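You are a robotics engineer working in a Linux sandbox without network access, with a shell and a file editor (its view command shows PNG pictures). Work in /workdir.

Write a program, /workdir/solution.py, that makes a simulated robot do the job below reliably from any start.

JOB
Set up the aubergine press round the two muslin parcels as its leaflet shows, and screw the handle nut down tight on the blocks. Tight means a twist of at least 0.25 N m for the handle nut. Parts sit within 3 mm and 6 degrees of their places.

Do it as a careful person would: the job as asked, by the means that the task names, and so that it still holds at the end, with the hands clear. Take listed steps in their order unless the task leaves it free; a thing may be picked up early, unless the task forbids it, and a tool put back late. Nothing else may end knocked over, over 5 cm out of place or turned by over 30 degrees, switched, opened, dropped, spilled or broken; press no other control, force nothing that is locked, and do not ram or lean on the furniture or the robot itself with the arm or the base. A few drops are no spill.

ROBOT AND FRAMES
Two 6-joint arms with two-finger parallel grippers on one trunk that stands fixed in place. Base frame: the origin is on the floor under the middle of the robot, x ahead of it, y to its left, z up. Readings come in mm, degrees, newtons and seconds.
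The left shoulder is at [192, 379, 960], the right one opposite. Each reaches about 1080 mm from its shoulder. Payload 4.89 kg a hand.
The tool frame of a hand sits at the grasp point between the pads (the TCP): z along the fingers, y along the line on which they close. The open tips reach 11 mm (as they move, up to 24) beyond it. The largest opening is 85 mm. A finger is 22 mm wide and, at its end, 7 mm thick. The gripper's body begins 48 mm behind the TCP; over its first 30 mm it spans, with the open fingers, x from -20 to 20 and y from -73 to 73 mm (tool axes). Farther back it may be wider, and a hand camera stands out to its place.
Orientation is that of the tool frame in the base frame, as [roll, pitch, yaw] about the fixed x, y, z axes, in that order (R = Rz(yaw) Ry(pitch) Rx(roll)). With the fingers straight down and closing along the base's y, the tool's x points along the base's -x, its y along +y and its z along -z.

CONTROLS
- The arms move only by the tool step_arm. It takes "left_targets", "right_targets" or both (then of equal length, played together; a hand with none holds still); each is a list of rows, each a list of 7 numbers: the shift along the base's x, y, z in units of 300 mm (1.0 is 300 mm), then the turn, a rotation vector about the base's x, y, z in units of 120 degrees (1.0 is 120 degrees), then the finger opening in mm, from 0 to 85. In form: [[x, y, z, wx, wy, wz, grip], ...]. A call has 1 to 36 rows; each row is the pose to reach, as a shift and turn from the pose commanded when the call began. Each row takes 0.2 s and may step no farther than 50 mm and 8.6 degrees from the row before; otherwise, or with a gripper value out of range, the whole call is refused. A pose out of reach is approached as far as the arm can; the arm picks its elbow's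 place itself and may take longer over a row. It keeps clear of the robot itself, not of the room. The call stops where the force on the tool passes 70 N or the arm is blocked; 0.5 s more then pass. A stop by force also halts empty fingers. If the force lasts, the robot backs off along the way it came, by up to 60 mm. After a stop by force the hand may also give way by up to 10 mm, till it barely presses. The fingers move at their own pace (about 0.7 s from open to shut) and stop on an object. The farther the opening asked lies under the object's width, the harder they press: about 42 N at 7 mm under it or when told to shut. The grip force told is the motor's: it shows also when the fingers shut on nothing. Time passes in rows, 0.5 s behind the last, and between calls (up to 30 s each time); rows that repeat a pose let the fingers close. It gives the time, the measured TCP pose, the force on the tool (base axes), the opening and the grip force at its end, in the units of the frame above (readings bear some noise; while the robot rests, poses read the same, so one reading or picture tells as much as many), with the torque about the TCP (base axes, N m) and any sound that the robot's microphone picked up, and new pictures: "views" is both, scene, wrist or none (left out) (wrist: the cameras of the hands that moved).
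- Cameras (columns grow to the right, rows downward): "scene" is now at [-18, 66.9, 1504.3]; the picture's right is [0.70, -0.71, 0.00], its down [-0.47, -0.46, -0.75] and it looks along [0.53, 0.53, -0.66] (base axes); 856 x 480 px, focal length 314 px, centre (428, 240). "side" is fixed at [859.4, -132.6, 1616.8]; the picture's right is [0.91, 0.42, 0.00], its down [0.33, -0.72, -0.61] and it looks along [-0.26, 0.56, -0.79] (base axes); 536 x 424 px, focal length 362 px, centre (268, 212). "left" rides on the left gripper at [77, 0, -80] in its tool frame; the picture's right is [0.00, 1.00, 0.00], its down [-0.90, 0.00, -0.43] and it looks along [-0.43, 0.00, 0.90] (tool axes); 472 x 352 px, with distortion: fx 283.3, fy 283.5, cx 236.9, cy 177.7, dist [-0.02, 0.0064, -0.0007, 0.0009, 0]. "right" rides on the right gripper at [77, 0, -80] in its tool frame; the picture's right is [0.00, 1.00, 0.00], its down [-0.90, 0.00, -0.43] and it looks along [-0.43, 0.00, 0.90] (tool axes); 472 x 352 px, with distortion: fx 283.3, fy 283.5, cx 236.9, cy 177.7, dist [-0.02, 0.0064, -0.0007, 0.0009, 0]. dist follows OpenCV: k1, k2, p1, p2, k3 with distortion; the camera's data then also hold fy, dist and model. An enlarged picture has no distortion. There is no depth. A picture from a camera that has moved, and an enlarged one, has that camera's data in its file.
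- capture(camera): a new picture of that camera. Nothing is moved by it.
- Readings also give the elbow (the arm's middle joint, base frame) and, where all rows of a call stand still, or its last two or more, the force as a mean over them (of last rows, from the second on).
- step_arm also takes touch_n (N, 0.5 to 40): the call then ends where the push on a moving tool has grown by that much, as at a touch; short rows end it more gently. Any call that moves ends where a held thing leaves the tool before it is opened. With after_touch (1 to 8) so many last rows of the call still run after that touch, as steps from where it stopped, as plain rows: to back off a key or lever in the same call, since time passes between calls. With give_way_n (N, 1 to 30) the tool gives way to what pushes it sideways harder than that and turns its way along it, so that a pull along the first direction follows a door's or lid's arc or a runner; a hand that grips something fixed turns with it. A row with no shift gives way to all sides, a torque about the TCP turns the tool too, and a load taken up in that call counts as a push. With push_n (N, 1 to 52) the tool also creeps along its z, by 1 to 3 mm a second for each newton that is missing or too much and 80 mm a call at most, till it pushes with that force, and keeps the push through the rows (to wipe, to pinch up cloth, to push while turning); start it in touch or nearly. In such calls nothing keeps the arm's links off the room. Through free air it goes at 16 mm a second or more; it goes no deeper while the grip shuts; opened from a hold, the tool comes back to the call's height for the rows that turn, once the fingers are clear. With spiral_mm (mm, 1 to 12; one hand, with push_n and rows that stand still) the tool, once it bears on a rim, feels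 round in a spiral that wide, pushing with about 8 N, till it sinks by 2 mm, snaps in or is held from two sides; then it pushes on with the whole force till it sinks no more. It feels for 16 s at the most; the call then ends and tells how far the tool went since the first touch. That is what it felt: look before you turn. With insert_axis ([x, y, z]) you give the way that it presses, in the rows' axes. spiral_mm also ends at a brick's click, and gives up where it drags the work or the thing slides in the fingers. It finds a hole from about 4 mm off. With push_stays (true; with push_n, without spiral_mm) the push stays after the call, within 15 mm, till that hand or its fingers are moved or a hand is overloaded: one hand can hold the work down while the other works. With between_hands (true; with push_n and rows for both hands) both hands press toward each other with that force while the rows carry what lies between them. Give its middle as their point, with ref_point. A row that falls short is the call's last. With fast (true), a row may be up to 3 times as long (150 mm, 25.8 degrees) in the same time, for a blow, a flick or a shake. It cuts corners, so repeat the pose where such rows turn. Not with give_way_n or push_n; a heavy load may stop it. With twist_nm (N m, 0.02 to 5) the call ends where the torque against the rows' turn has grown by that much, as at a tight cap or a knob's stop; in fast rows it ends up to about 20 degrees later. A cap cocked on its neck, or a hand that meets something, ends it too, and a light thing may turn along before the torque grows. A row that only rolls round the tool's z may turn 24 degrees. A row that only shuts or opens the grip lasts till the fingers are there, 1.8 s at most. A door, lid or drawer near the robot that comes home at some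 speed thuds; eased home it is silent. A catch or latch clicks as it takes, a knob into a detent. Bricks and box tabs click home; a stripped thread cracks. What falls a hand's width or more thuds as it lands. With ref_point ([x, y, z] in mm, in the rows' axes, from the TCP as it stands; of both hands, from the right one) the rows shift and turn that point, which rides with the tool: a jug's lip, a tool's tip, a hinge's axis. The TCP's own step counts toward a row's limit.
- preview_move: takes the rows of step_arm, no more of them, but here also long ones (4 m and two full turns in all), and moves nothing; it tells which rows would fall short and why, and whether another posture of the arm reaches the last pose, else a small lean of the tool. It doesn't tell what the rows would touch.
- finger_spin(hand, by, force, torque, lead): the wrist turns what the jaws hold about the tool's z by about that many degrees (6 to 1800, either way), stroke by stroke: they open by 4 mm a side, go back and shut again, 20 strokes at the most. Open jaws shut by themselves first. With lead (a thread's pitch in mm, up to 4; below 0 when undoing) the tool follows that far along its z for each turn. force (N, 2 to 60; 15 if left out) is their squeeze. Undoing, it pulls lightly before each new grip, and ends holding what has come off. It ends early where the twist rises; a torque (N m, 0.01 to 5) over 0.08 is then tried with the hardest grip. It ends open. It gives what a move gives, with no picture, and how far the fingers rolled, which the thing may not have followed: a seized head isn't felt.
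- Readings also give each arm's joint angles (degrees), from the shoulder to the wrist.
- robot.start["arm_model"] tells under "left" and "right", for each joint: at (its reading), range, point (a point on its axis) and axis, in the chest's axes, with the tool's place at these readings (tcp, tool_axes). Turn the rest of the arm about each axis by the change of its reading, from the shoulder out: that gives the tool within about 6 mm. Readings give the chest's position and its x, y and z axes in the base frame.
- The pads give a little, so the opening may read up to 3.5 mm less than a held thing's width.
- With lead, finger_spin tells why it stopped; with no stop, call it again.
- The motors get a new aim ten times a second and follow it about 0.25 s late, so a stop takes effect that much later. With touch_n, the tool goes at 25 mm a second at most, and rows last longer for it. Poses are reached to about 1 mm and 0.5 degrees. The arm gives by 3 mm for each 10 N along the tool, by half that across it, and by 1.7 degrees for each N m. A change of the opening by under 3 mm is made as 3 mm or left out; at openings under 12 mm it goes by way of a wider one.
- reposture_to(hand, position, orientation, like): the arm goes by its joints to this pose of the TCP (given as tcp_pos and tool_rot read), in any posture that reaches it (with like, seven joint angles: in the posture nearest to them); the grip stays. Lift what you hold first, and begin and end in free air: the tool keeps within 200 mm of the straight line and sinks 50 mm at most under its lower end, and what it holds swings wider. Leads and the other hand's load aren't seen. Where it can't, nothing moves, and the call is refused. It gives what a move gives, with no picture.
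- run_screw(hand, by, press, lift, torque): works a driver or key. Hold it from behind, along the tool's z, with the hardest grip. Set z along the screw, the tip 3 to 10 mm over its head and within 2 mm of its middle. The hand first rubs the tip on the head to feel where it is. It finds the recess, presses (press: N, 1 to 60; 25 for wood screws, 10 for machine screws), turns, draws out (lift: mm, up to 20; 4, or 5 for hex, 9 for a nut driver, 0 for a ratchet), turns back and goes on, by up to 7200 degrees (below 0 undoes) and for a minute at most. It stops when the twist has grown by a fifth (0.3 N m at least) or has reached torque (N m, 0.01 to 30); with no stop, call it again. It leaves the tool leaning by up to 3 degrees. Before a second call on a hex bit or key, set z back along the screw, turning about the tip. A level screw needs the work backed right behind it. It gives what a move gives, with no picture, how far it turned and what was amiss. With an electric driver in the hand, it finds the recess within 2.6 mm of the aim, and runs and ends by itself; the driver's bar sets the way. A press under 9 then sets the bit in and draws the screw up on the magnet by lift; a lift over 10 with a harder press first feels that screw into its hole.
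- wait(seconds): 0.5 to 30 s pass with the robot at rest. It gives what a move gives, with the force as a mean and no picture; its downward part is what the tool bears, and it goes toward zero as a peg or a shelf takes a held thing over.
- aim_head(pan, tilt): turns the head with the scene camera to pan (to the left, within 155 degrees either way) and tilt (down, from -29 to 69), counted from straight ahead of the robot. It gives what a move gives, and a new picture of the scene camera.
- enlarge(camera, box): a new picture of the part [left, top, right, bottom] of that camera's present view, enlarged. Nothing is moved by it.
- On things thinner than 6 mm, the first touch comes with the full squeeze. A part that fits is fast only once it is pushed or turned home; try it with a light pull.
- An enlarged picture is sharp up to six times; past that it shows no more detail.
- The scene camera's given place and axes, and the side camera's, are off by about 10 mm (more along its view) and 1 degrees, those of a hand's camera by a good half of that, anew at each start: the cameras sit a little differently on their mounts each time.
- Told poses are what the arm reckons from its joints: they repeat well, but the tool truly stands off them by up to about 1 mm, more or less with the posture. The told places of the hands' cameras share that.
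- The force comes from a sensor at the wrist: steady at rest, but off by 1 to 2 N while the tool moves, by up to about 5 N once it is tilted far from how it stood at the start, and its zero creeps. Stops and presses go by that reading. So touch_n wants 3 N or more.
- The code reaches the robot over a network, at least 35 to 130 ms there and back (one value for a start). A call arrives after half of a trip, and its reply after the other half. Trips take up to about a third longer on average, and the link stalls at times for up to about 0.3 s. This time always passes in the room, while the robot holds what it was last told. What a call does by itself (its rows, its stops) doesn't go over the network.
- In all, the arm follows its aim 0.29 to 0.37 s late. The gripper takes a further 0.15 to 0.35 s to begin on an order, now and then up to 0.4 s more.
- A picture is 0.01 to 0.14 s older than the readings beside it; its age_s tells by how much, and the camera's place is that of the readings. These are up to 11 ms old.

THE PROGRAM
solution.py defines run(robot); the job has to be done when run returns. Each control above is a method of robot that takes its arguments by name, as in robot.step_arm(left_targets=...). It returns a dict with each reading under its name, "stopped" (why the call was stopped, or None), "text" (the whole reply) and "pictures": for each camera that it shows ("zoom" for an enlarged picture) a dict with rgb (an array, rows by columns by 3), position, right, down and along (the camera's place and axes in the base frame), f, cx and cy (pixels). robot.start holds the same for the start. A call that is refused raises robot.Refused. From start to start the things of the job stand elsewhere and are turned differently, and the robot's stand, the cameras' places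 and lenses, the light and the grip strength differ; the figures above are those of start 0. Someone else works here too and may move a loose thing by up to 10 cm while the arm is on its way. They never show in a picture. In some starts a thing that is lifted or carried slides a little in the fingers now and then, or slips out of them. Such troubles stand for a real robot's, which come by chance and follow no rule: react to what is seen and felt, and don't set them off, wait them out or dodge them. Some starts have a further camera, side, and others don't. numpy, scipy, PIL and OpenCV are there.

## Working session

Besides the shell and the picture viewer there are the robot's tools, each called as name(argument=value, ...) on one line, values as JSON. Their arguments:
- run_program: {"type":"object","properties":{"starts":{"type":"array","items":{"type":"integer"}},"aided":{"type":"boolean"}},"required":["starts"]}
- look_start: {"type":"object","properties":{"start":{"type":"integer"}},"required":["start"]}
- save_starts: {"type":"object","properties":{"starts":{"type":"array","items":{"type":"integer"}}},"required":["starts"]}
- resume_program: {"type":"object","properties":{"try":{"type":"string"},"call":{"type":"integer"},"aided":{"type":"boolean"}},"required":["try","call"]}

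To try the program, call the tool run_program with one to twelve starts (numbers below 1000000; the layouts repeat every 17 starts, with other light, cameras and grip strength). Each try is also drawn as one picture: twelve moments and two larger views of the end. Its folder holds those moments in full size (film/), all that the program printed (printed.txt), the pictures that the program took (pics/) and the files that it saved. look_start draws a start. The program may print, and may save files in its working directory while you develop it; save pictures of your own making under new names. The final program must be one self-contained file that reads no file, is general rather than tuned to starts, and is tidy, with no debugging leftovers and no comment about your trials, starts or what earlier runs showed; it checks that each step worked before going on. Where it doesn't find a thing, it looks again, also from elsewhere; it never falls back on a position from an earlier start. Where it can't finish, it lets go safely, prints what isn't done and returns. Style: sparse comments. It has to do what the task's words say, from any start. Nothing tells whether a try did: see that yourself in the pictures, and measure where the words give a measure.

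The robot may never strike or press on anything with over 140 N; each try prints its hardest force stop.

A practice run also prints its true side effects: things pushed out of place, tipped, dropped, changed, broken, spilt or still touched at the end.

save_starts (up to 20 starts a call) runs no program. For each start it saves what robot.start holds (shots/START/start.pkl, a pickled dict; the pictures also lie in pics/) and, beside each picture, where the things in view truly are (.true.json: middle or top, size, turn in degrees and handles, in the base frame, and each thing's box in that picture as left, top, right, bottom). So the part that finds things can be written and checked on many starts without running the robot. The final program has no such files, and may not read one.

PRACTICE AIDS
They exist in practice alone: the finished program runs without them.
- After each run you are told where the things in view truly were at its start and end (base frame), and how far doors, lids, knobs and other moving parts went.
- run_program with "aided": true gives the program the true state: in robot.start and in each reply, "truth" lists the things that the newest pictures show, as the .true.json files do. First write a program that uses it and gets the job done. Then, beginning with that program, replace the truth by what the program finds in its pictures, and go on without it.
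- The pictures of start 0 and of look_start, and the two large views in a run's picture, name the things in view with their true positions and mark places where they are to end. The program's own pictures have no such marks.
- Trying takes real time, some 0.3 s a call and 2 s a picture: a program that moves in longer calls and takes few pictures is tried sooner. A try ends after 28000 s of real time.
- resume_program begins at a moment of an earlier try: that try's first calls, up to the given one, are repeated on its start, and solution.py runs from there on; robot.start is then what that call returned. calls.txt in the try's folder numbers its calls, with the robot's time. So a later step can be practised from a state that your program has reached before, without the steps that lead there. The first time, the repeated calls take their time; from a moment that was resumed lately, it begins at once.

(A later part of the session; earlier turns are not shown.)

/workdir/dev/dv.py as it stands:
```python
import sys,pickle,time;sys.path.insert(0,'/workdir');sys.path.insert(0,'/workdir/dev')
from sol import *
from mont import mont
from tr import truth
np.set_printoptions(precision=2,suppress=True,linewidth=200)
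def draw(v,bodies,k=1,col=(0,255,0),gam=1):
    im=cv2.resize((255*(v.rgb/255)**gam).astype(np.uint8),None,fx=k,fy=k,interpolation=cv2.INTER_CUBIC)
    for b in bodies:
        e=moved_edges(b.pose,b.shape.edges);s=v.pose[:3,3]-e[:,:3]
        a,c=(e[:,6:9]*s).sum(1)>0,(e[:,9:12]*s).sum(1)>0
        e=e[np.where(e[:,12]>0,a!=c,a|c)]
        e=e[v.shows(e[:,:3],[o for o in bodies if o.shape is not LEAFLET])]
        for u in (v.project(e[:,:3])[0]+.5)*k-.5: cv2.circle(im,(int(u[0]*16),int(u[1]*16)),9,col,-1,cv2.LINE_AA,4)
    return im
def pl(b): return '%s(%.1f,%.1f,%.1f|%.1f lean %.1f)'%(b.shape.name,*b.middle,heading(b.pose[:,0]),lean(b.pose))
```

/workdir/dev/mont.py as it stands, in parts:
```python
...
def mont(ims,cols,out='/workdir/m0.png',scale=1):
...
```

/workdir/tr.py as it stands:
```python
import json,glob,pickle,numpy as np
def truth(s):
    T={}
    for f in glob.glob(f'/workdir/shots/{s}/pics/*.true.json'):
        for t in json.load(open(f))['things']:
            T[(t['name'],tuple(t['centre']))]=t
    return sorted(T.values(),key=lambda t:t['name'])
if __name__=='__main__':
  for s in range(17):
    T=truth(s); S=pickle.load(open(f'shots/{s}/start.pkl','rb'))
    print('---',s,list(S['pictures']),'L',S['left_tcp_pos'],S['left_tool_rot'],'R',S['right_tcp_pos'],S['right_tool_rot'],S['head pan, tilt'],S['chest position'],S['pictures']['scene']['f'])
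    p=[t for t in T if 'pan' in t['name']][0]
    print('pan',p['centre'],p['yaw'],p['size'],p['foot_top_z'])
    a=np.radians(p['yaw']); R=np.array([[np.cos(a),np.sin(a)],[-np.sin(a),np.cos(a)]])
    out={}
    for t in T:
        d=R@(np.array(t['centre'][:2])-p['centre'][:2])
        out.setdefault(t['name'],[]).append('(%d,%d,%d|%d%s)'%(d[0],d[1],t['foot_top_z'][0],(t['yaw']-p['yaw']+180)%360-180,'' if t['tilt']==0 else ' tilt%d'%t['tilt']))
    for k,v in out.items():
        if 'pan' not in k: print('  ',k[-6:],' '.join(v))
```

```bash
cd /workdir && ls runs; ls runs/010_start11 | head -30; cat runs/010_start11/log.txt | cut -c1-170 | head -70; cat dev/lay.py dev/t7.py
```

```text
002_start0
003_start6
004_start16
005_start16
006_start0
006_start7
007_start0
007_start7
008_start18
008_start19
008_start20
008_start21
008_start22
008_start25
008_start26
008_start27
009_start11
010_start11
011_start11
012_start11
013_start11
calls.txt
ck01.pkl
ck02.pkl
ck03.pkl
ck04.pkl
ck05.pkl
ck06.pkl
ck07.pkl
ck08.pkl
ck09.pkl
ck10.pkl
ck11.pkl
ck12.pkl
ck13.pkl
ck14.pkl
ck15.pkl
film
film.png
log.txt
pics
printed.txt
rec.pkl
solution.py
v0058_look.jpg
v0068_look.jpg
v0072_hold.jpg
v0074_hold.jpg
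v0074_pan.jpg
v0078_pan.jpg
v0078_placed.jpg
  56  130s === checkpoint 1
  56  130s plan parcel(887.4,-238.6,770.7|-94.3 lean 0.0) right 12.00 51.20 2.08
  58  132s look parcel(887.6,-238.4,770.7|-94.2 lean 0.0) [-0.08  0.22 -0.   -0.   -0.    0.1 ] 0.66
  59  137s down [ 0.26 -0.82 -0.54  0.21 -0.1   0.04] [-0.2  0.1 -0.5] None
  60  139s grip 27.60 0.00 [-0.3  0.  -0.6] [ 0.26 -0.82 -0.54  0.21 -0.1   0.04]
  66  149s seek parcel(886.7,-298.9,770.1|-95.4 lean 0.0) 0.75
  66  149s plan parcel(886.7,-298.9,770.7|-95.4 lean 0.0) right 12.00 51.20 2.08
  68  153s look parcel(887.0,-299.9,770.7|-95.1 lean 0.0) [ 1.05  0.37 -0.   -0.   -0.    0.31] 0.84
  69  157s down [-0.03 -0.78  0.03  0.13 -0.   -0.35] [-0.2  0.5 -0.5] None
  70  160s grip 33.60 24.80 [-0.3  0.8 -0.3] [-0.13 -0.77  0.05  0.1  -0.   -0.45]
  72  162s hold [-0.7   0.71  0.01 -0.02 -0.32 -0.12] 0.53 33.60 [-0.4  0.  -2.4] [ 0.   -0.02 -0.01]
  74  165s hold [-1.82  0.23 -0.48  0.   -0.78  0.01] 0.70 33.60 [-0.2  0.3 -1.8] [-0.04 -0.02 -0.02]
  74  165s pan [ 0.01  0.25  0.   -0.    0.    0.  ] 0.88
  75  168s set [-0.6  -0.74 -0.39  0.03  0.2  -0.18] [-0.7 -0.2  2.2] [ 0.03  0.03 -0.01] None
  78  171s pan [-0.11 -0.31 -0.    0.    0.   -0.  ] 0.89
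  78  171s placed [ 0.27  0.55  1.05  0.07 -0.2   1.24] 0.76
  78  171s === checkpoint 2
  78  171s plan stave(894.0,302.4,795.0|113.1 lean 0.0) left 0.00 28 0.00
  81  178s look stave(894.2,302.1,795.0|112.3 lean 0.0) [-0.35 -0.09 -0.   -0.    0.   -0.75] 0.98
  82  183s down [ 0.54  0.99 -0.47  0.1  -0.1  -0.27] [0.1 0.3 0.8] None
  83  185s grip 12.00 31.70 [0.2 0.1 0.4] [ 0.54  0.99 -0.57  0.1  -0.1   0.03]
  85  187s hold [-0.31 -0.91 -0.77 -0.02 -0.3  -0.08] 0.80 12.00 [ 0.3  0.1 -0.4] [-0.02  0.04 -0.01]
  87  190s hold [-0.09 -0.2  -0.38 -0.03 -0.03 -0.01] 0.85 12.00 [ 0.   0.6 -0.4] [-0.1  0.   0. ]
  87  190s pan [-0.36  0.61  0.   -0.   -0.   -0.01] 0.93
  88  194s set [-0.99  0.77  0.65  0.26 -0.27 -0.01] [0.6 0.2 2.6] [-0.01  0.1   0.  ] None
  91  198s pan [-0.19 -0.06 -0.    0.    0.   -0.09] 0.94
  91  198s placed [-0.21  0.57 -0.15  0.26  0.27 -0.1 ] 0.94
  91  198s === checkpoint 3
  91  198s plan stave(797.7,354.3,795.0|17.7 lean 0.0) left 0.00 28 0.00
  93  200s look stave(797.8,354.1,795.0|17.5 lean 0.0) [ 0.06 -0.22 -0.    0.   -0.   -0.16] 0.97
  94  205s down [-0.99 -0.05  0.03 -0.2   0.   -0.15] [-0.2  0.3  0.1] None
  95  208s grip 12.00 29.40 [-0.2  0.5  0.1] [-0.99 -0.05  0.03 -0.2   0.   -0.15]
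  97  209s hold [ 1.61  0.29  0.16  0.06 -0.31  0.01] 0.94 12.00 [ 0.3  0.3 -0.7] [-0.05  0.03 -0.01]
  99  213s hold [-0.27  0.08 -0.04  0.02  0.23 -0.01] 0.92 12.00 [ 0.1  0.9 -0.4] [-0.14  0.03 -0.01]
  99  213s pan [ 0.1  -0.47  0.   -0.    0.    0.09] 0.95
 100  217s set [-1.27 -0.68 -0.62 -0.08  0.02 -0.12] [-0.9  1.   5.2] [-0.08  0.07  0.03] None
 103  221s pan [-0.07  0.52 -0.   -0.    0.   -0.12] 0.94
 103  221s placed [0.18 0.09 0.65 0.08 0.02 0.47] 0.94
 103  221s === checkpoint 4
 103  221s plan stave(848.9,159.0,795.0|89.6 lean 0.0) left 0.00 28 0.10
 105  224s look stave(848.8,159.0,795.0|89.9 lean 0.0) [-0.02  0.08 -0.    0.   -0.    0.31] 0.90
 106  228s down [-0.3  -1.2   0.23 -0.   -0.2  -0.18] [0.7 0.8 0.1] None
 107  230s grip 12.00 29.00 [0.5 0.6 0.3] [-0.3  -1.1   0.33 -0.1  -0.2  -0.08]
 109  232s hold [ 0.86 -1.07 -0.11 -0.04 -0.14  0.08] 0.92 12.00 [ 0.4  0.8 -0.7] [-0.13  0.06 -0.01]
 112  239s hold [-0.26  0.46  0.23  0.02  0.1  -0.01] 0.78 12.00 [-0.1  0.3 -0.1] [-0.06  0.01 -0.01]
 112  239s pan [ 0.3  -0.43  0.   -0.   -0.    0.13] 0.90
 113  243s set [ 0.84  1.21 -0.72 -0.27  0.15 -0.05] [0.1 1.1 4.4] [-0.1   0.14  0.01] None
 116  247s pan [ 0.37  0.21  0.   -0.   -0.   -0.01] 0.92
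 116  247s placed [-0.82  0.34  0.91  0.27  0.15  0.45] 0.70
 116  247s === checkpoint 5
 116  247s plan stave(881.5,204.3,795.0|154.1 lean 0.0) left 0.00 28 0.58
 118  250s look stave(881.9,204.4,795.0|153.7 lean 0.0) [-0.33 -0.28 -0.   -0.    0.   -0.4 ] 0.97
 119  255s down [-0.95  1.52 -0.27  0.    0.   -0.02] [0.1 0.1 0.4] None
 120  257s grip 12.00 28.60 [-0.1  0.1  0.4] [-0.95  1.52 -0.37  0.    0.   -0.02]
 122  259s hold [-1.15 -1.04  0.24  0.02  0.22 -0.03] 0.95 12.00 [ 0.5  0.4 -0.3] [-0.06  0.06 -0.01]
 124  263s hold [-0.17 -0.49 -0.46 -0.01 -0.08 -0.03] 0.74 12.00 [ 1.1  0.3 -0.2] [-0.04  0.16  0.02]
 124  263s pan [-0.05 -0.32  0.   -0.   -0.    0.05] 0.87
 125  267s set [-0.72  0.65 -0.18  0.11 -0.24 -0.05] [-0.1  0.5  3.5] [0.   0.06 0.02] None
 128  271s pan [-0.01  0.46 -0.   -0.   -0.    0.02] 0.94
 128  271s placed [-0.95  0.57  0.06  0.11  0.24 -0.28] 0.71
 128  271s === checkpoint 6
 128  271s plan stave(887.4,242.2,795.0|176.4 lean 0.0) left 0.00 28 0.52
 130  274s look stave(888.2,242.4,795.0|176.2 lean 0.0) [-0.74 -0.19 -0.   -0.    0.   -0.22] 0.97
 131  278s down [-1.2   0.72  0.23  0.1  -0.2  -0.15] [0.4 0.2 0.6] None
 132  280s grip 12.00 29.60 [ 0.3  0.2 -0.1] [-1.2   0.82  0.13  0.1  -0.2  -0.15]
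 134  282s hold [-1.07 -0.26  0.37  0.05  0.29  0.02] 0.95 12.00 [ 0.   0.6 -1. ] [-0.1   0.   -0.01]
 136  287s hold [-0.   -0.12  0.04  0.02  0.02  0.  ] 0.75 12.00 [0.5 0.3 0.3] [-0.04  0.09  0.01]
 136  287s pan [-0.03  0.4   0.    0.   -0.    0.01] 0.87
 137  292s set [-1.44  0.01 -1.11 -0.13 -0.21 -0.06] [-0.4  0.1  3.3] [0.02 0.05 0.02] None
 140  295s pan [-0.15 -0.17 -0.    0.   -0.   -0.24] 0.98
from dv import *
class Fake:
    def __init__(s,k): s.start=pickle.load(open(f'/workdir/shots/{k}/start.pkl','rb'))
def layout(k):
    R=Fake(k); B=[]
    for t in truth(k):
        n=t['name']; c=t['centre']; z=t['foot_top_z'][0]; P=at(c[0],c[1],z,t['yaw'])
        if 'pan' in n: pan=Body(PAN,P@shift(0,8.5,0))
        elif 'stave' in n:
            if t['tilt']<5: B.append(Body(STAVE,P))
        elif 'hoop' in n: B.append(Body(HOOP,P))
        elif 'parcel' in n: B.append(Body(PARCEL,P@shift(0,-25.7,0)))
        elif 'board' in n: B.append(Body(BOARD,P@shift(0,-26.6,0)))
        elif 'block' in n: B.append(Body(BLOCK,P))
    v=View(R.start['pictures']['scene']); c=spot_pan(v,(750,0),750); L=spot_leaflet(v,c)
    return R,pan,L,B,c
from lay import *
for k in range(17):
    R,pan,L,B,c=layout(k); A=[Arm(R,n) for n in HANDS]; t=time.time()
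    T=[x for x in truth(k) if 'pan' in x['name']][0]
    built=[];o=[]
    for sh,pl_ in steps():
        G=[pan.pose@p for p in pl_]
        best=None
        if sh is NUT:
            o.append('nut '+' '.join('%s%s'%(a.name[0],'%.0f'%a.posture(at(*pan.pose[:2,3],TABLE+146+13+23+12)@DOWN,1).bend if a.posture(at(*pan.pose[:2,3],TABLE+194)@DOWN,1) else '-') for a in A)); continue
        for b in [b for b in B if b.shape is sh]:
            P=plans(A,b,G,[pan,L]+built+[x for x in B if x is not b])
            if P and (best is None or P[0].cost<best[0].cost): best=P[0],b
        if best is None:
            o.append('[%s]'%sh.name); c=[b for b in B if b.shape is sh]
            if c: B.remove(c[0])
            built.append(Body(sh,G[0])); continue
        p,b=best; B.remove(b); built.append(Body(sh,p.goal)); o.append('%s%s%.0f/%.0f'%(sh.name[0],p.arm.name[0].upper(),lean(p.grasp.pose),p.cost))
    print(k,'%.0f'%T['yaw'],*o,'%.0fs'%(time.time()-t))
```

View /workdir/start0/pics/000_scene.png

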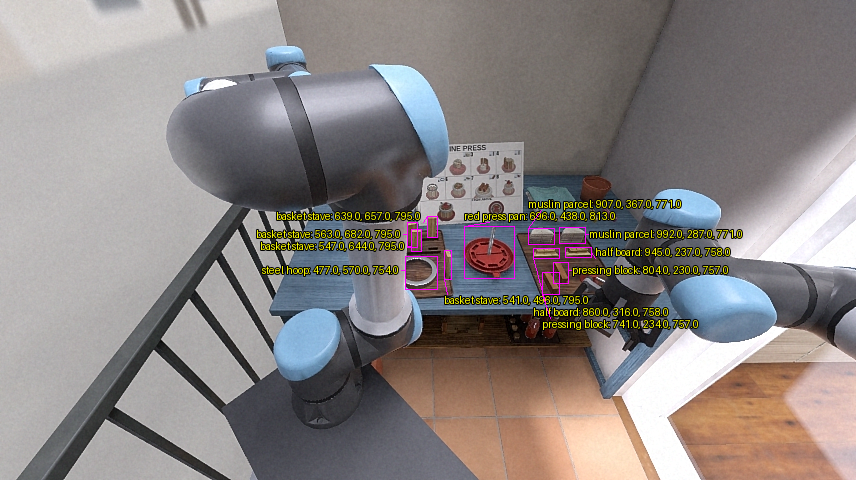

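```bash
cd /workdir && cat runs/010_start11/log.txt | cut -c1-170 | sed -n '110,175p'; echo; cat runs/011_start11/log.txt | cut -c1-170|head -40; echo; cat runs/013_start11/log.txt | cut -c1-170; ls pics; cat dev/dv.py dev/mont.py dev/x4.py
```

```text
 182  384s hold [ 2.29  0.51 -0.41  0.03  0.24  0.06] 0.99 16.00 [ 0.3  0.4 -2.6] [ 0.05  0.05 -0.01]
 184  388s hold [ 0.47 -0.05 -0.53  0.   -0.34  0.01] 0.95 16.00 [ 0.7  0.8 -2.1] [0.   0.1  0.02]
 184  388s pan [-0.   -0.36  0.   -0.    0.    0.06] 0.91
 185  391s set [-1.15  1.07  1.22  0.27 -0.3   0.35] [0.5 0.4 0.5] [0.03 0.06 0.03] None
 188  394s pan [-0.22  0.05 -0.    0.    0.   -0.26] 0.89
 188  394s placed [-0.46 -2.18 -9.47 -0.    0.    0.  ] 0.99
 188  394s === checkpoint 11
 188  394s plan half board(831.2,-219.1,758.0|-84.5 lean 0.0) right 0.00 28.40 1.71
 191  401s look half board(830.8,-219.7,758.0|-84.6 lean 0.0) [ 0.5  -0.43  0.    0.    0.   -0.18] 0.93
 192  406s touch [-0.61  0.28  0.83  0.2  -0.3   0.05] [-0.1  0.   1.8] None
 193  407s down [-0.51  0.29  0.83  0.3  -0.3   0.05] [ 0.1 -0.2  0. ] None
 194  409s grip 12.80 32.40 [-0.7  0.4  2.5] [-0.69  0.07 -0.07 -0.2  -0.3   0.05]
 196  411s hold [-0.04  1.16  0.5   0.85  0.01 -0.03] 0.86 12.80 [-0.1  0.4 -0.4] [-0.04  0.   -0.02]
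 199  418s hold [-0.09  0.19 -0.3   0.02  0.    0.  ] 0.76 12.80 [-0.6  0.  -0.1] [ 0.   -0.08  0.02]
 199  418s pan [ 0.66 -0.04 -0.    0.    0.   -0.18] 0.86
 200  422s set [ 0.99 -0.33 -1.06 -0.1  -0.07 -0.24] [-0.4 -0.3  3.4] [-0.01  0.04  0.01] None
 203  425s pan [-0.04 -0.87 -0.    0.    0.   -0.12] 0.87
 203  425s placed [0.03 0.36 1.21 0.07 0.11 0.31] 0.95
 203  425s === checkpoint 12
 203  425s plan half board(810.0,-350.1,758.0|-93.9 lean 0.0) right 0.00 28.40 0.48
 206  432s look half board(809.8,-349.8,758.0|-93.9 lean 0.0) [-0.24 -0.22  0.    0.    0.    0.05] 0.91
 207  437s touch [-0.8   0.02  1.03  0.1   0.1   0.03] [-0.2  0.5  0.2] stopped in row 19 (right hand): the force on the tool changed by as much as was asked; the command
 208  438s down [-0.7   0.02 -0.07  0.1   0.1   0.13] [-0.3  0.1 -0.4] None
 209  440s grip 12.80 33.10 [0.  0.4 0. ] [-0.7   0.02 -0.07  0.1   0.1   0.13]
 211  442s hold [ 0.18  1.    0.16  1.01 -0.   -0.02] 0.84 12.80 [-0.1  0.1 -1.2] [ 0.   -0.02 -0.03]
 213  445s hold [-0.09  0.34 -0.51  0.84 -0.   -0.03] 0.75 12.80 [-0.1  0.1 -0.6] [-0.02 -0.01  0.  ]
 213  445s pan [-0.46 -0.08 -0.   -0.    0.   -0.06] 0.78
 214  448s set [-0.59  0.24 -1.36 -0.   -0.64  0.03] [-0.9 -0.4  4.7] [-0.06 -0.13 -0.03] None
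 217  453s pan [ 0.25  1.1  -0.   -0.    0.   -0.05] 0.96
 217  453s placed [ 0.    0.91  0.92  0.64 -0.   -0.06] 0.94
 217  453s === checkpoint 13
 217  453s plan block(718.7,-192.4,757.0|85.9 lean 0.0) right 0.00 85 1.07
 219  457s look block(719.2,-193.2,757.0|85.9 lean 0.0) [-0.76 -0.61 -0.    0.   -0.    0.01] 0.99
 220  462s down [-0.45 -0.63 -0.27  0.2  -0.1   0.07] [-0.1  0.   0.1] None
 221  464s grip 72.00 29.20 [ 0.   0.1 -0.2] [-0.57 -0.82 -0.57 -0.1  -0.1  -0.24]
 223  466s hold [ 2.26 -0.64 -0.42  0.01 -1.99 -0.  ] 0.83 72.00 [ 0.  -0.2 -1.3] [ 0.05 -0.01 -0.05]
 226  472s hold [ 0.32 -0.2  -0.52 -0.01  0.78  0.04] 0.84 72.00 [ 0.  -0.1 -0.7] [0.03 0.01 0.  ]
 226  472s pan [-0.64 -0.94 -0.   -0.    0.   -0.18] 0.75
 227  475s set [-0.06  1.19  0.66 -0.09 -0.01 -0.03] [-0.1 -0.2  1.6] [-0.02  0.04  0.02] None
 230  479s pan [ 1.12  0.01 -0.   -0.    0.   -0.  ] 0.84
 230  479s placed [-0.22  0.7   0.01  0.09 -0.01  0.22] 0.96
 230  479s === checkpoint 14
 230  479s plan block(716.0,-244.5,757.0|86.4 lean 0.0) right 0.00 85 1.07
 233  486s look block(715.6,-244.8,757.0|85.9 lean 0.0) [-0.35  0.36 -0.   -0.   -0.   -0.46] 0.91
 234  490s down [-0.14 -1.03  0.23  0.2  -0.2  -0.2 ] [-0.3  0.1 -0.5] None
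 235  492s grip 72.00 29.20 [-0.3  0.3 -0.5] [-0.14 -1.03  0.03  0.2  -0.2  -0.2 ]
 237  494s hold [ 1.89 -0.85 -0.49 -0.   -1.5   0.05] 0.83 72.00 [-0.1  0.  -1.5] [-0.01  0.01 -0.02]
 239  497s hold [ 0.45 -0.23 -0.64 -0.01  0.9   0.01] 0.88 72.00 [-0.1  0.1 -0.6] [-0.03  0.01 -0.01]
 239  497s pan [ 0.1   0.16 -0.    0.   -0.    0.14] 0.82
 240  500s set [-0.1  -1.42  0.89  0.11  0.09  0.05] [0.  0.3 2. ] [0.01 0.05 0.  ] None
 243  504s pan [-0.52  0.04 -0.   -0.   -0.   -0.  ] 0.53
 243  504s placed [-1.16 -0.72  0.08 -0.11  0.09 -0.06] 0.94
 243  504s === checkpoint 15

 247  512s look handle nut(676.6,-340.1,763.3|62.8 lean 0.0) [-0.9   0.23  0.   -0.    0.   -1.11] 0.86
 248  517s down [ 0.78 -0.05 -0.17  0.   -0.1   0.12] [-0.2 -0.1  0.2] None
 249  518s grip 30.00 40.20 [-1.3  0.   0.1] [ 0.73 -0.14 -0.17  0.   -0.1   0.12]
 251  520s hold [-0.61  0.01 -0.07 -0.01  1.1  -0.21] 0.77 30.00 [-0.4  0.  -3.7] [ 0.02 -0.04 -0.01]
 254  529s hold [ 1.08  0.16  0.79  0.01 -0.63 -0.13] 0.70 30.00 [-0.2 -0.1 -3.5] [ 0.   -0.04 -0.02]
 254  529s pan [ 0.51  0.18 -0.    0.   -0.    0.01] 0.88
 255  532s touch z 137.78 [ 0.23 -0.13] roll -115 [-0.6  0.5 -2.9] [-0.05 -0.02  0.01] 30.00 39.80 None
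 256  532s nut
 257  534s turn z 134.62 [ 0.26 -0.25] roll -25 [-1.4 -3.2  0.1] [0.07 0.12 0.06] 30.00 39.30 None
 258  536s turn z 134.22 [ 0.36 -0.25] roll 65 [-2.4 -2.8  3. ] [-0.07 -0.02  0.03] 30.00 40.00 None
 259  538s open z 134.22 [ 0.36 -0.25] roll 66 [-0.1  0.6 -0.5] [-0.08 -0.01  0.  ] 42.40 0.10 None
 263  542s nut handle nut(754.4,-7.1,892.6|135.8 lean 0.9) 134.38 0.72
 265  547s grip z 134.56 [-0.17  0.04] roll -115 [-0.9 -0.3 -0.7] [-0.07 -0.06  0.01] 30.00 37.90 None
 266  548s turn z 133.66 [ 0.53 -0.06] roll -25 [-0.8 -0.9  4.7] [0.07 0.18 0.02] 30.00 37.70 None
 267  550s turn z 133.36 [ 0.73 -0.86] roll 65 [-0.6 -3.4  4.5] [ 0.14 -0.14  0.04] 30.00 37.50 None
 268  552s open z 133.36 [ 0.73 -0.96] roll 65 [-0.3  0.1 -1. ] [-0.02 -0.04  0.  ] 42.40 0.10 None
 272  556s nut handle nut(755.0,-7.5,892.4|135.8 lean 0.8) 134.11 0.74
 274  561s grip z 133.55 [ 1.3  -0.61] roll -115 [-0.1 -0.1 -0.4] [ 0.04 -0.01  0.  ] 30.00 37.10 None
 275  562s turn z 133.04 [ 0.3  -0.61] roll -25 [-3.6 -0.8  5.5] [0.07 0.27 0.03] 30.00 37.90 None
 276  564s turn z 132.65 [ 0.5  -0.11] roll 65 [-3.3  1.2  4.7] [0.18 0.01 0.04] 30.00 36.90 None
 277  566s open z 132.65 [ 0.5  -0.11] roll 65 [ 0.1  0.  -0.5] [0.01 0.03 0.  ] 42.40 0.00 None
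 281  570s nut handle nut(754.8,-7.3,891.6|136.8 lean 0.5) 133.38 0.80
 283  574s grip z 132.62 [-0.14  0.07] roll -115 [-3.5 -0.5 -0.6] [-0.05  0.01  0.01] 30.00 37.50 None
 284  576s turn z 132.32 [1.16 0.07] roll -25 [-1.7 -1.3  4.5] [-0.11 -0.21  0.05] 30.00 37.20 None
 285  578s turn z 132.12 [ 1.36 -1.53] roll 65 [-1.  -3.4  3.7] [-0.05 -0.19  0.03] 30.00 37.50 None
 286  580s open z 132.12 [ 1.36 -1.63] roll 65 [-0.6  0.3 -0.9] [-0.03 -0.1  -0.01] 42.40 0.00 None
 290  584s nut handle nut(755.2,-7.7,891.5|136.8 lean 0.3) 133.30 0.85
 292  588s grip z 132.06 [ 0.63 -1.31] roll -115 [-1.2 -0.7 -0.1] [-0.05 -0.02  0.  ] 30.00 38.00 None
 292  588s === checkpoint 16

 294  592s turn z 131.06 [-0.6  0.4] roll 64.8 [-6.4  2.9  4.9] [0.01 0.02 0.05] 30.00 38.30 None
 299  601s grip z 130.96 [-0.2  0.2] roll -115.3 [-0.4 -0.1 -0.4] [-0.01 -0.04  0.01] 30.00 37.60 None
 300  603s turn z 130.06 [ 0.5 -0.7] roll 64.7 [1.8 0.4 4.6] [-0.24  0.02  0.05] 30.00 37.60 None
 305  612s grip z 130.56 [0. 0.] roll -115.1 [-0.5  0.6  0. ] [-0.09 -0.05  0.01] 30.00 37.40 None
 306  615s turn z 129.76 [ 0.5 -0.3] roll 64.5 [ 1.6 -0.2  5. ] [-0.02  0.06  0.05] 30.00 38.10 None
 311  624s grip z 129.46 [ 0.2 -0.1] roll -115.8 [ 0.5  0.3 -0.1] [ 0.03 -0.05 -0.01] 30.00 37.70 None
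 312  626s turn z 128.36 [ 0.4 -0.5] roll 64.2 [1.3 0.  4.5] [-0.03 -0.17  0.05] 30.00 37.40 None
 317  635s grip z 127.96 [-0.2  0.3] roll -115.9 [-0.2  0.7 -0.2] [-0.01 -0.1   0.  ] 30.00 37.20 None
 318  637s turn z 127.46 [ 0.5 -0.6] roll 64.1 [2.3 0.4 5. ] [-0.21  0.14  0.02] 30.00 38.10 None
 323  646s grip z 127.66 [0. 0.] roll -115.5 [-0.5  0.2  0.5] [-0.11  0.1  -0.02] 30.00 37.60 None
 324  649s turn z 126.56 [ 0.6 -0.5] roll 64.2 [ 1.3 -0.1  5.8] [-0.14  0.13  0.05] 30.00 38.10 None
 329  657s grip z 126.46 [ 0.3 -0.3] roll -116.1 [ 1.5  2.  -0.1] [-0.05 -0.1   0.  ] 30.00 37.20 None
 330  660s turn z 125.56 [ 0.1 -0.2] roll 63.9 [-1.2 -0.1  4. ] [ 0.07 -0.07  0.03] 30.00 38.20 None
 335  669s grip z 126.06 [-0.3  0.2] roll -116.0 [1.6 1.7 0.1] [ 0.24 -0.28 -0.01] 30.00 37.80 None
 336  671s turn z 125.16 [ 0.5 -0.5] roll 63.8 [ 0.3 -2.   5.8] [-0.05 -0.06  0.04] 30.00 37.40 None
 341  680s grip z 125.86 [-0.3  0.2] roll -116.3 [-1.2 -0.2 -0.3] [-0.25  0.08 -0.03] 30.00 38.00 None
 342  681s turn z 125.06 [-0.1  0.4] roll -91.8 [-0.5  1.4 -0.3] [ 0.01 -0.2  -0.04] 28.80 34.30 stopped in row 3 (right hand): the torque grew by the amount asked; the c
 348  696s grip z 117.36 [ 0.3 -0.7] roll 88.2 [ 2.2  1.5 -0.7] [ 0.08 -0.4  -0.04] 30.00 38.80 None
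 349  697s slow z 117.36 [ 0.3 -0.7] roll 89.2 [0.5 0.6 0. ] [-0.05 -0.04 -0.28] 30.00 39.10 stopped in row 2 (right hand): the torque grew by the amount asked; the comma
 349  697s === checkpoint 17
 350  698s step z 117.36 [ 0.3 -0.6] roll 90.8 [-0.2  0.6  0.2] [-0.09  0.17  0.24] 30.00 38.90 None
 351  700s step z 117.26 [ 0.3 -0.7] roll 94.0 [-0.7  0.2  0.3] [-0.08  0.02  0.17] 30.00 38.00 None
 352  701s step z 117.26 [ 0.3 -0.7] roll 97.0 [-0.9  0.3  0.3] [-0.08 -0.02  0.13] 29.60 37.80 None
 353  703s step z 117.26 [ 0.3 -0.7] roll 100.0 [-0.4 -0.2 -0.3] [ 0.   -0.05  0.13] 29.60 37.00 None
 354  704s step z 117.26 [ 0.3 -0.7] roll 103.3 [-0.5  0.1 -0.7] [-0.02 -0.1   0.03] 29.20 36.10 None
 355  706s step z 117.26 [ 0.3 -0.6] roll 105.8 [ 0.2  0.7 -0.8] [-0.04 -0.14  0.14] 28.80 34.80 None
 356  708s step z 117.26 [ 0.3 -0.5] roll 108.7 [-0.5  0.6 -0.4] [-0.02 -0.36  0.34] 29.20 35.20 None
 357  709s step z 117.26 [ 0.2 -0.5] roll 111.4 [ 0.2  0.6 -0.3] [-0.01  0.15  0.46] 29.20 35.50 None
 358  711s step z 117.16 [ 0.2 -0.4] roll 114.4 [-0.6  0.8  0.1] [-0.1   0.    0.46] 29.60 37.30 None
 359  712s step z 117.16 [ 0.2 -0.4] roll 117.5 [-0.2 -0.1  0.5] [0.   0.14 0.42] 29.60 37.90 None
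 360  714s step z 117.16 [ 0.2 -0.3] roll 120.7 [-0.6  0.3 -0.3] [-0.05 -0.31  0.27] 30.00 38.50 None
 361  716s step z 117.16 [ 0.2 -0.4] roll 123.9 [-0.8  0.4  0.3] [-0.09 -0.1   0.28] 30.00 38.40 None
 362  717s open z 117.06 [ 0.2 -0.4] roll 124.4 [-0.3  0.8 -0.2] [-0.11 -0.02 -0.02] 42.40 0.10 None
 364  719s pan [-1.01 -0.11 -0.   -0.    0.    0.01] 0.69
import sys,pickle,time;sys.path.insert(0,'/workdir');sys.path.insert(0,'/workdir/dev')
from sol import *
from mont import mont
from tr import truth
np.set_printoptions(precision=2,suppress=True,linewidth=200)
def draw(v,bodies,k=1,col=(0,255,0),gam=1):
    im=cv2.resize((255*(v.rgb/255)**gam).astype(np.uint8),None,fx=k,fy=k,interpolation=cv2.INTER_CUBIC)
    for b in bodies:
        e=moved_edges(b.pose,b.shape.edges);s=v.pose[:3,3]-e[:,:3]
        a,c=(e[:,6:9]*s).sum(1)>0,(e[:,9:12]*s).sum(1)>0
        e=e[np.where(e[:,12]>0,a!=c,a|c)]
        e=e[v.shows(e[:,:3],[o for o in bodies if o.shape is not LEAFLET])]
        for u in (v.project(e[:,:3])[0]+.5)*k-.5: cv2.circle(im,(int(u[0]*16),int(u[1]*16)),9,col,-1,cv2.LINE_AA,4)
    return im
def pl(b): return '%s(%.1f,%.1f,%.1f|%.1f lean %.1f)'%(b.shape.name,*b.middle,heading(b.pose[:,0]),lean(b.pose))
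import numpy as np, cv2
from PIL import Image
def mont(ims,cols,out='/workdir/m0.png',scale=1):
    ims=[np.asarray(i) for i in ims]
    ims=[np.dstack([i]*3) if i.ndim==2 else i for i in ims]
    h=max(i.shape[0] for i in ims);w=max(i.shape[1] for i in ims)
    rows=-(-len(ims)//cols);W=np.zeros((rows*h,cols*w,3),np.uint8)
    for k,i in enumerate(ims): W[k//cols*h:k//cols*h+i.shape[0],k%cols*w:k%cols*w+i.shape[1]]=i[...,:3]
    if scale!=1: W=cv2.resize(W,None,fx=scale,fy=scale,interpolation=cv2.INTER_AREA if scale<1 else cv2.INTER_CUBIC)
    Image.fromarray(W).save(out)
def run(robot):
    J,k0=restore(robot,'/workdir/runs/010_start11/ck15.pkl')
    try:
        shape,places=steps()[15]
        body=[b for b in J.loose if b.shape is NUT][0]
        arm=J.arms[1]; g=GRASPS[NUT][0].pose
        goals=[J.pan.pose@p for p in places]
        goal=min(goals,key=lambda G:abs(arm.posture(G@g,1).roll+110) if arm.posture(G@g,1) else 999)
        plan=plans([arm],body,[goal],J.bodies(body))[0]
        J.take(body,plan)
        place=inv(J.pan.pose)@goal
        if abs(arm.posture(goal@plan.grasp.pose,1).roll+110)>90: place=place@turn(z=180)
        target=lambda: J.pan.pose@place@inv(arm.load.pose)
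        arm.travel(raised(target(),30),J.bodies())
        view=arm.look(apply(J.pan.pose,prism(arc(100),0,110)))
        J.check_hold(arm,view); J.check_press(arm,view)
        T=target()
        def rep(tag): log(tag,'z %.2f'%(arm.held.pose[2,3]-TABLE),(arm.pose-T)[:2,3],'roll %.0f'%arm.posture(arm.pose,1).roll,arm.force,arm.torque,arm.width,arm.squeeze,arm.stopped)
        arm.lower(raised(T,-8),slow=14,touch=5); rep('touch')
        v=arm.look(apply(arm.held.pose,NUT.corners)); log('nut',view=v,bodies=[arm.held])
        for k in range(4):
            for part in range(2):
                arm.play([arm.pose@turn(z=22.5*i) for i in range(1,5)],push_n=5,twist_nm=0.3); rep('turn')
            if k==0: print(REC.last['text'])
            z=arm.pose.copy()
            arm.grip(42); rep('open')
            arm.move(raised(arm.pose,25),rest=0)
            arm.play([arm.pose@turn(z=-22.5*i) for i in range(1,9)])
            v=arm.look(apply(arm.held.pose,NUT.corners)); b=Body(NUT,z@arm.load.pose); fit(b,[v],on_level(b,1,5,3)); log('nut',b,b.pose[2,3]-TABLE,support(b,[v]),view=v,bodies=[b])
            arm.lower(z@turn(z=180),slow=2); arm.grip(20); rep('grip')
        checkpoint(J,16)
    finally:
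        REC.save(arms={a.name:(a.mount,a.cast) for a in J.arms})
```

View /workdir/runs/013_start11/film.png

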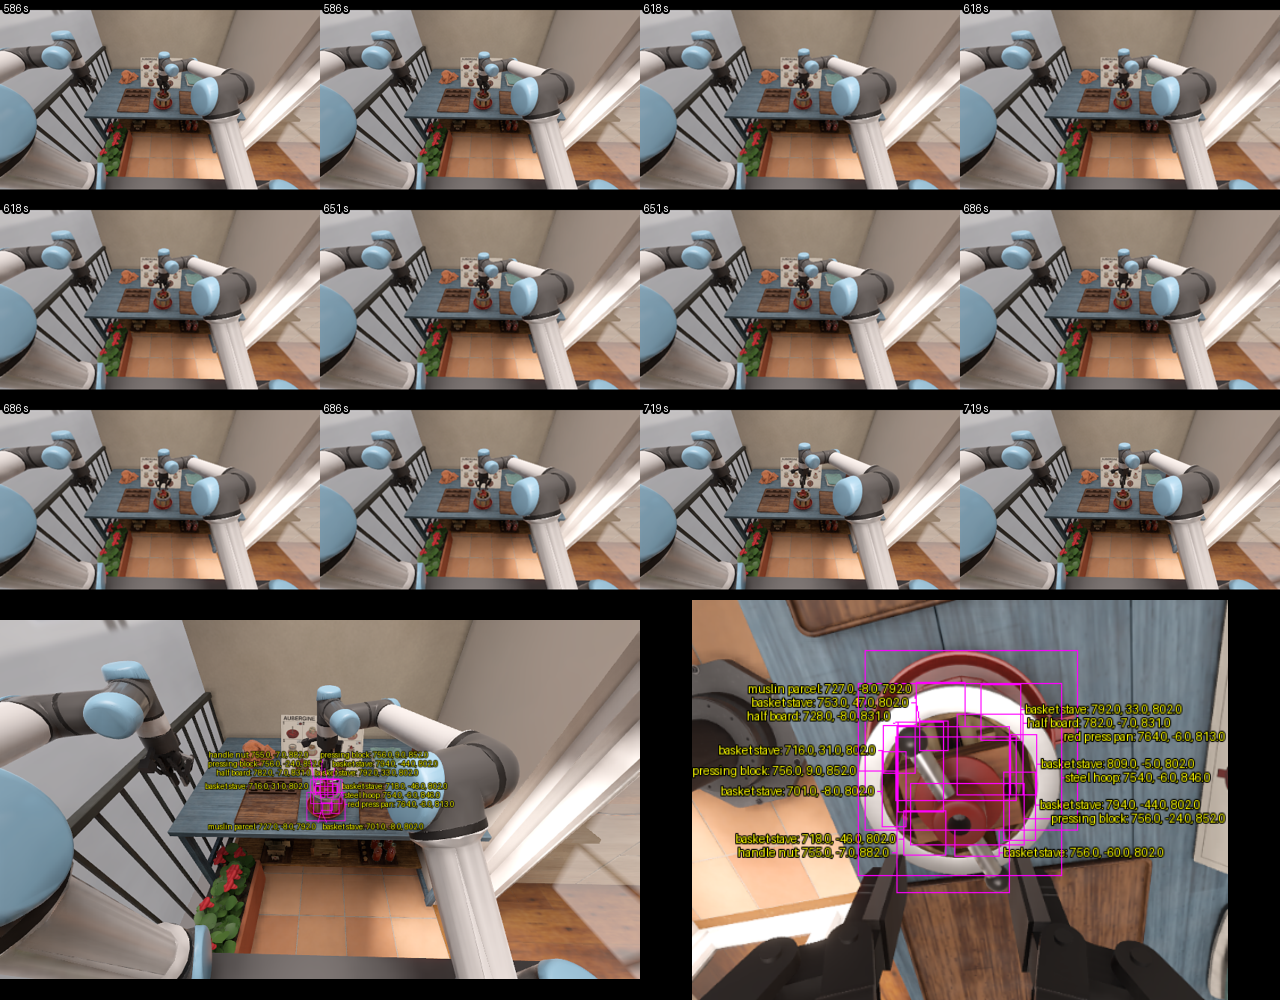

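```bash
cd /workdir && cat > /tmp/a.py <<'E'
import sys;sys.path.insert(0,'/workdir/dev')
from dv import *
ims=[]
for r in ('007_start7','008_start26'):
    D=pickle.load(open(f'/workdir/runs/{r}/rec.pkl','rb'))
    print([(p['cam'],p['tag']) for p in D['pics']][-8:])
    ims+=[p['pic']['rgb'] for p in D['pics'][-6:]]
mont(ims,4)
E
python3 /tmp/a.py; cat dev/t9.py; cat tr.py
```

```text
[('right', 'cal'), ('right', 'cal'), ('right', 'cal'), ('right', 'cal'), ('right', 'cal'), ('right', 'survey1'), ('right', 'survey1'), ('right', 'survey1')]
[('right', 'cal'), ('right', 'cal'), ('right', 'cal'), ('right', 'cal'), ('right', 'cal'), ('right', 'survey1'), ('right', 'survey1'), ('right', 'survey1')]
from dv import *
import glob
D=pickle.load(open('../runs/010_start11/rec.pkl','rb'))
SH={s.name:s for s in (PAN,LEAFLET,STAVE,HOOP,PARCEL,BOARD,BLOCK,NUT)}
def view(L):
    p=D['pics'][L['pic']]; m,c=D['arms'][p['cam']]; return View(p['pic'],m,p['w'],c)
for L in D['logs']:
    n,P=L['bodies'][0]
    if n=='hoop' and L['tag'] in('look','placed'):
        v=view(L); P=P.copy(); P[2,3]=745 if L['tag']=='look' else 836.5
        for r in (67,52):
            best=[]
            for rr in np.arange(r-2,r+1.1,.25):
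                s=Shape('h',[box(-1,1,-1,1,0,1)],[circle(rr,19)]); b=Body(s,P.copy()); fit(b,[v],on_level(b,2,.01),windows=(2,1,1)); o,_,c=find_edges(v,b,(),1.5); best.append((np.median(abs(o)),rr,*b.pose[:2,3]))
            print(L['tag'],np.array(min(best)))
# colours and supports of true and false candidates
C=pickle.load(open('cal.pkl','rb')); T={s:truth(s) for s in range(17)}
N={'stave':'basket stave','hoop':'steel hoop','parcel':'muslin parcel','half board':'half board','block':'pressing block','handle nut':'x'}
res={}
for f in sorted(glob.glob('/workdir/runs/00[78]_*/rec.pkl')):
  D=pickle.load(open(f,'rb')); s=int(f.split('start')[1].split('/')[0])
  for side,shapes in((-1,((STAVE,8),(HOOP,1),(BLOCK,0))),(1,((PARCEL,2),(BLOCK,2),(STAVE,0),(HOOP,0)))):
    P=[p for p in D['pics'] if p['tag']=='survey%d'%side]
    if not P: continue
    m,pan,cast=C[s,P[0]['cam']]
    V=[View(p['pic'],m,p['w'],cast) for p in P]
    c=apply(at(*pan[:2,3],TABLE,heading(D['leaflet'][:,0])),(side*265,45,0))
    for sh,n in shapes:
        face=from_above(sh,np.eye(4))[1]
        for k,b in enumerate(search(sh,V,c,280,count=n+3)):
            fit(b,V,on_level(b,3,5,3),windows=(3,2,1.5))
            g=apply(b.pose,face); col=sum(v.matches(g,sh.tint).sum() for v in V)/sum(v.frames(g).sum() for v in V)
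            d=min([norm(b.middle[:2]-x['centre'][:2]) for x in T[s%17] if x['name']==N[sh.name]],default=0)
            res.setdefault((sh.name,d<3.5),[]).append((support(b,V),col,support(b,V)*col))
for k,v in sorted(res.items()): print(k,len(v),'min',np.min(v,0),'med',np.median(v,0),'max',np.max(v,0))
import json,glob,pickle,numpy as np
def truth(s):
    T={}
    for f in glob.glob(f'/workdir/shots/{s}/pics/*.true.json'):
        for t in json.load(open(f))['things']:
            T[(t['name'],tuple(t['centre']))]=t
    return sorted(T.values(),key=lambda t:t['name'])
if __name__=='__main__':
  for s in range(17):
    T=truth(s); S=pickle.load(open(f'shots/{s}/start.pkl','rb'))
    print('---',s,list(S['pictures']),'L',S['left_tcp_pos'],S['left_tool_rot'],'R',S['right_tcp_pos'],S['right_tool_rot'],S['head pan, tilt'],S['chest position'],S['pictures']['scene']['f'])
    p=[t for t in T if 'pan' in t['name']][0]
    print('pan',p['centre'],p['yaw'],p['size'],p['foot_top_z'])
    a=np.radians(p['yaw']); R=np.array([[np.cos(a),np.sin(a)],[-np.sin(a),np.cos(a)]])
    out={}
    for t in T:
        d=R@(np.array(t['centre'][:2])-p['centre'][:2])
        out.setdefault(t['name'],[]).append('(%d,%d,%d|%d%s)'%(d[0],d[1],t['foot_top_z'][0],(t['yaw']-p['yaw']+180)%360-180,'' if t['tilt']==0 else ' tilt%d'%t['tilt']))
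    for k,v in out.items():
        if 'pan' not in k: print('  ',k[-6:],' '.join(v))
```

View /workdir/m0.png

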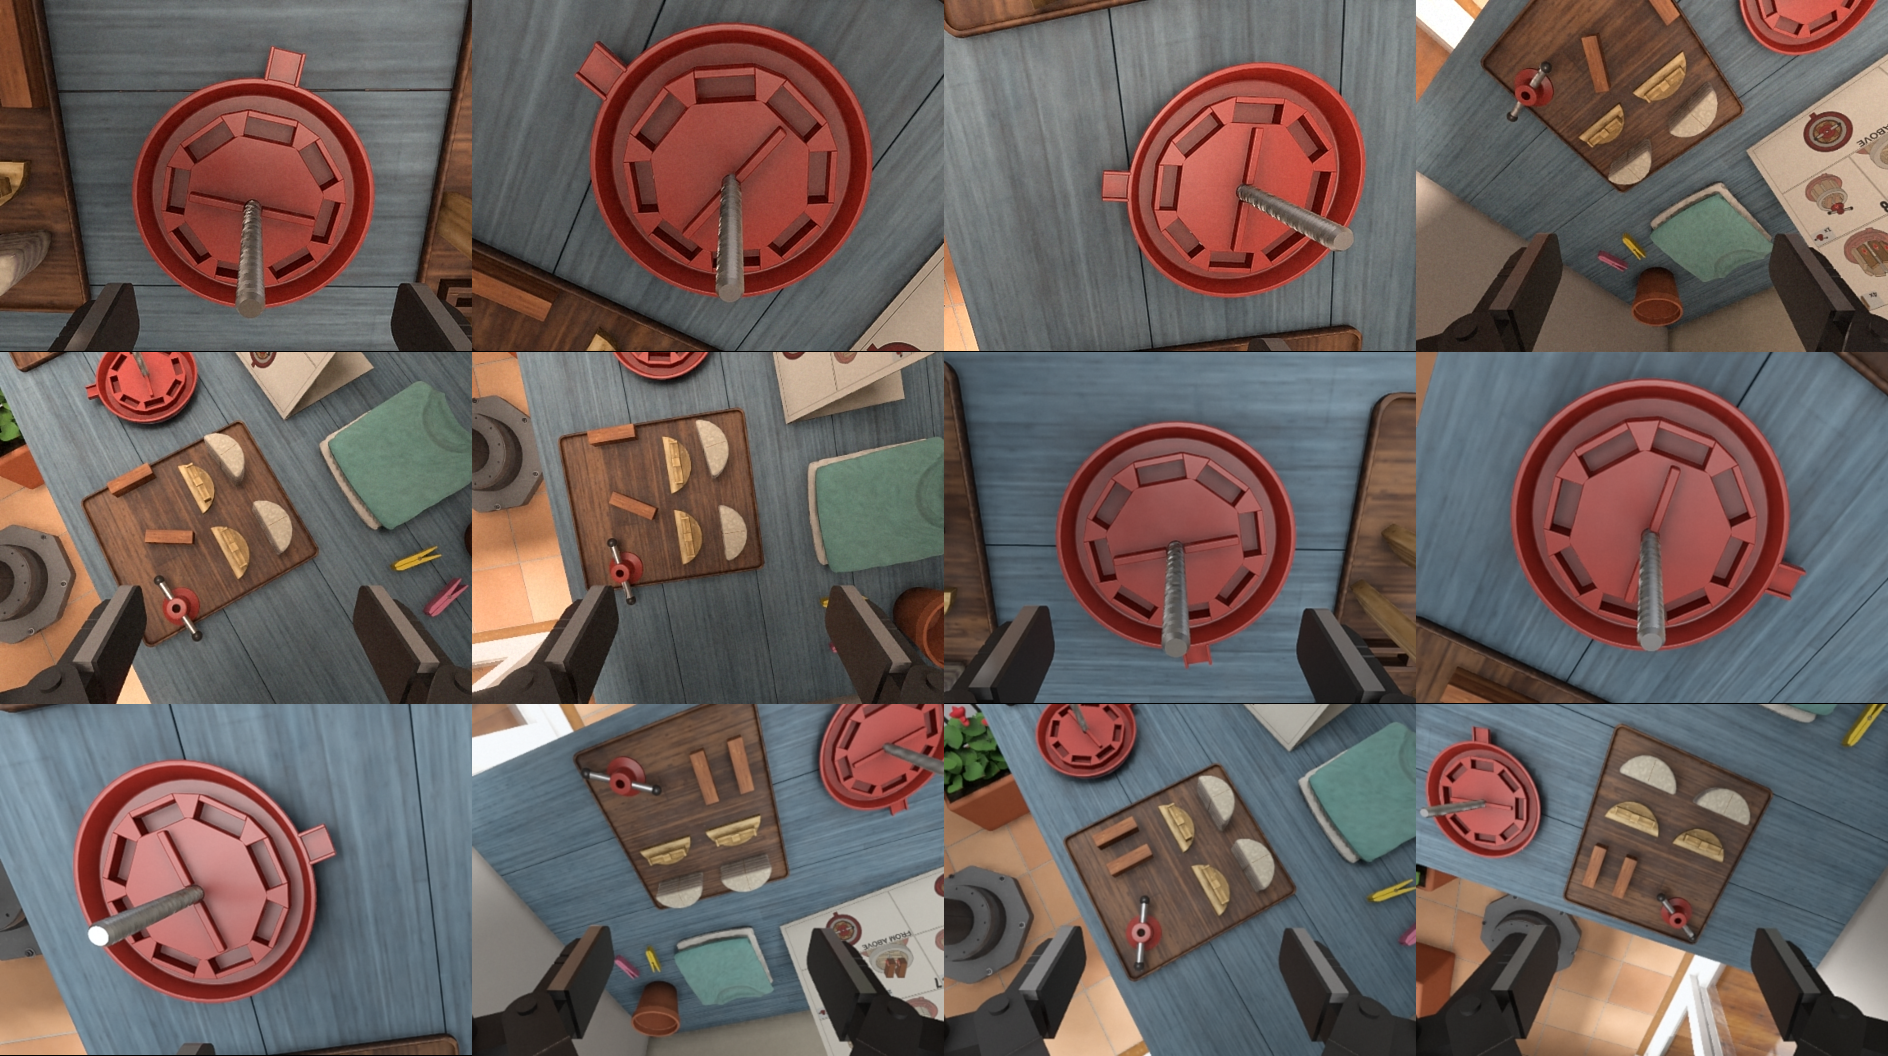

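```bash
cd /workdir && cat > /tmp/a.py <<'E'
import sys,glob;sys.path.insert(0,'/workdir/dev')
from dv import *
ims=[]
for r in sorted(glob.glob('/workdir/runs/00[78]_*')):
    D=pickle.load(open(f'{r}/rec.pkl','rb'))
    P=[p['pic']['rgb'] for p in D['pics'] if p['tag']=='survey-1']
    im=P[1].copy(); cv2.putText(im,r[-7:],(4,16),0,.55,(255,255,0),2); ims.append(im)
mont(ims[:9],3)
E
python3 /tmp/a.py; python3 tr.py | grep -E "^---|tilt|,7[45][^5]\|" | cut -c1-220 | sed 's/\[.scene.*//' 
```

```text
--- 0 
    stave (-375,-9,745|130) (-256,105,745|-169) (-245,66,745|-2) (-156,-52,745|-85) (-337,221,740|-98) (-331,104,745|66) (-265,216,740|-102) (-182,134,745|-2)
--- 1 
    stave (-374,48,745|37) (-290,81,745|-3) (-375,-18,745|148) (-149,-20,745|52) (-285,120,745|-87) (-292,233,740|0) (-339,112,745|-18) (-139,114,745|76)
--- 2 
--- 3 
    stave (-352,45,745|1) (-173,83,745|-155) (-149,-8,745|125) (-172,48,745|1) (-239,77,745|-162) (-332,179,740|-13) (-234,117,745|1) (-306,89,745|-23)
--- 4 
--- 5 
--- 6 
    stave (-268,167,740|-120) (-199,60,745|-44) (-161,-11,745|-109) (-286,70,745|23) (-357,95,745|0) (-372,169,740|-159) (-254,3,745|1) (-157,-86,745|39)
--- 7 
    stave (-345,-16,745|-84) (-314,-11,745|-74) (-200,16,745|-142) (-126,-134,745|-70) (-194,83,745|9) (-336,132,740|160 tilt90) (-147,-11,745|-82) (-253,-1,745|-11)
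--- 8 
    stave (333,-220,740|-18) (291,-81,745|178) (350,-115,745|-146) (359,4,745|137) (358,49,745|88) (355,-175,745|171) (247,-110,745|115) (168,-146,745|178)
--- 9 
--- 10 
--- 11 
    stave (360,-41,745|-73) (208,-122,745|-117) (176,-185,745|146) (164,-88,745|179) (264,-230,740|37) (306,-136,745|21) (246,-129,745|-95) (139,-134,745|-158)
--- 12 
    stave (-220,112,745|2) (-295,186,745|161) (-283,284,740|37) (-355,75,745|-43) (-319,222,745|-9) (-219,239,745|179) (-152,-37,745|-59) (-119,156,745|101)
--- 13 
    stave (300,-24,745|166) (225,-22,745|146) (340,141,745|176) (135,140,745|126) (360,-40,745|-172) (318,50,745|-167) (353,-109,740|143) (173,-95,745|14)
--- 14 
    stave (19,371,745|-80) (184,307,740|-121) (14,181,745|53) (-41,160,745|159) (177,361,740|-176) (99,325,745|-80) (95,183,745|-63) (146,217,745|81)
--- 15 
    stave (11,-351,745|91) (-31,-290,745|91) (-88,-218,745|103) (-21,-184,745|-67) (-24,-235,745|96) (-133,-296,740|89) (-60,-231,745|91) (90,-156,745|115)
--- 16 
    stave (-331,129,745|-174) (-157,39,745|68) (-362,-4,745|-153) (-154,-58,745|-122) (-336,241,740|1) (-261,121,745|54) (-361,52,745|-47) (-187,123,745|-174)Traceback (most recent call last):
  File "/tmp/a.py", line 7, in <module>
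    im=P[1].copy(); cv2.putText(im,r[-7:],(4,16),0,.55,(255,255,0),2); ims.append(im)
       ~^^^
IndexError: list index out of range
```

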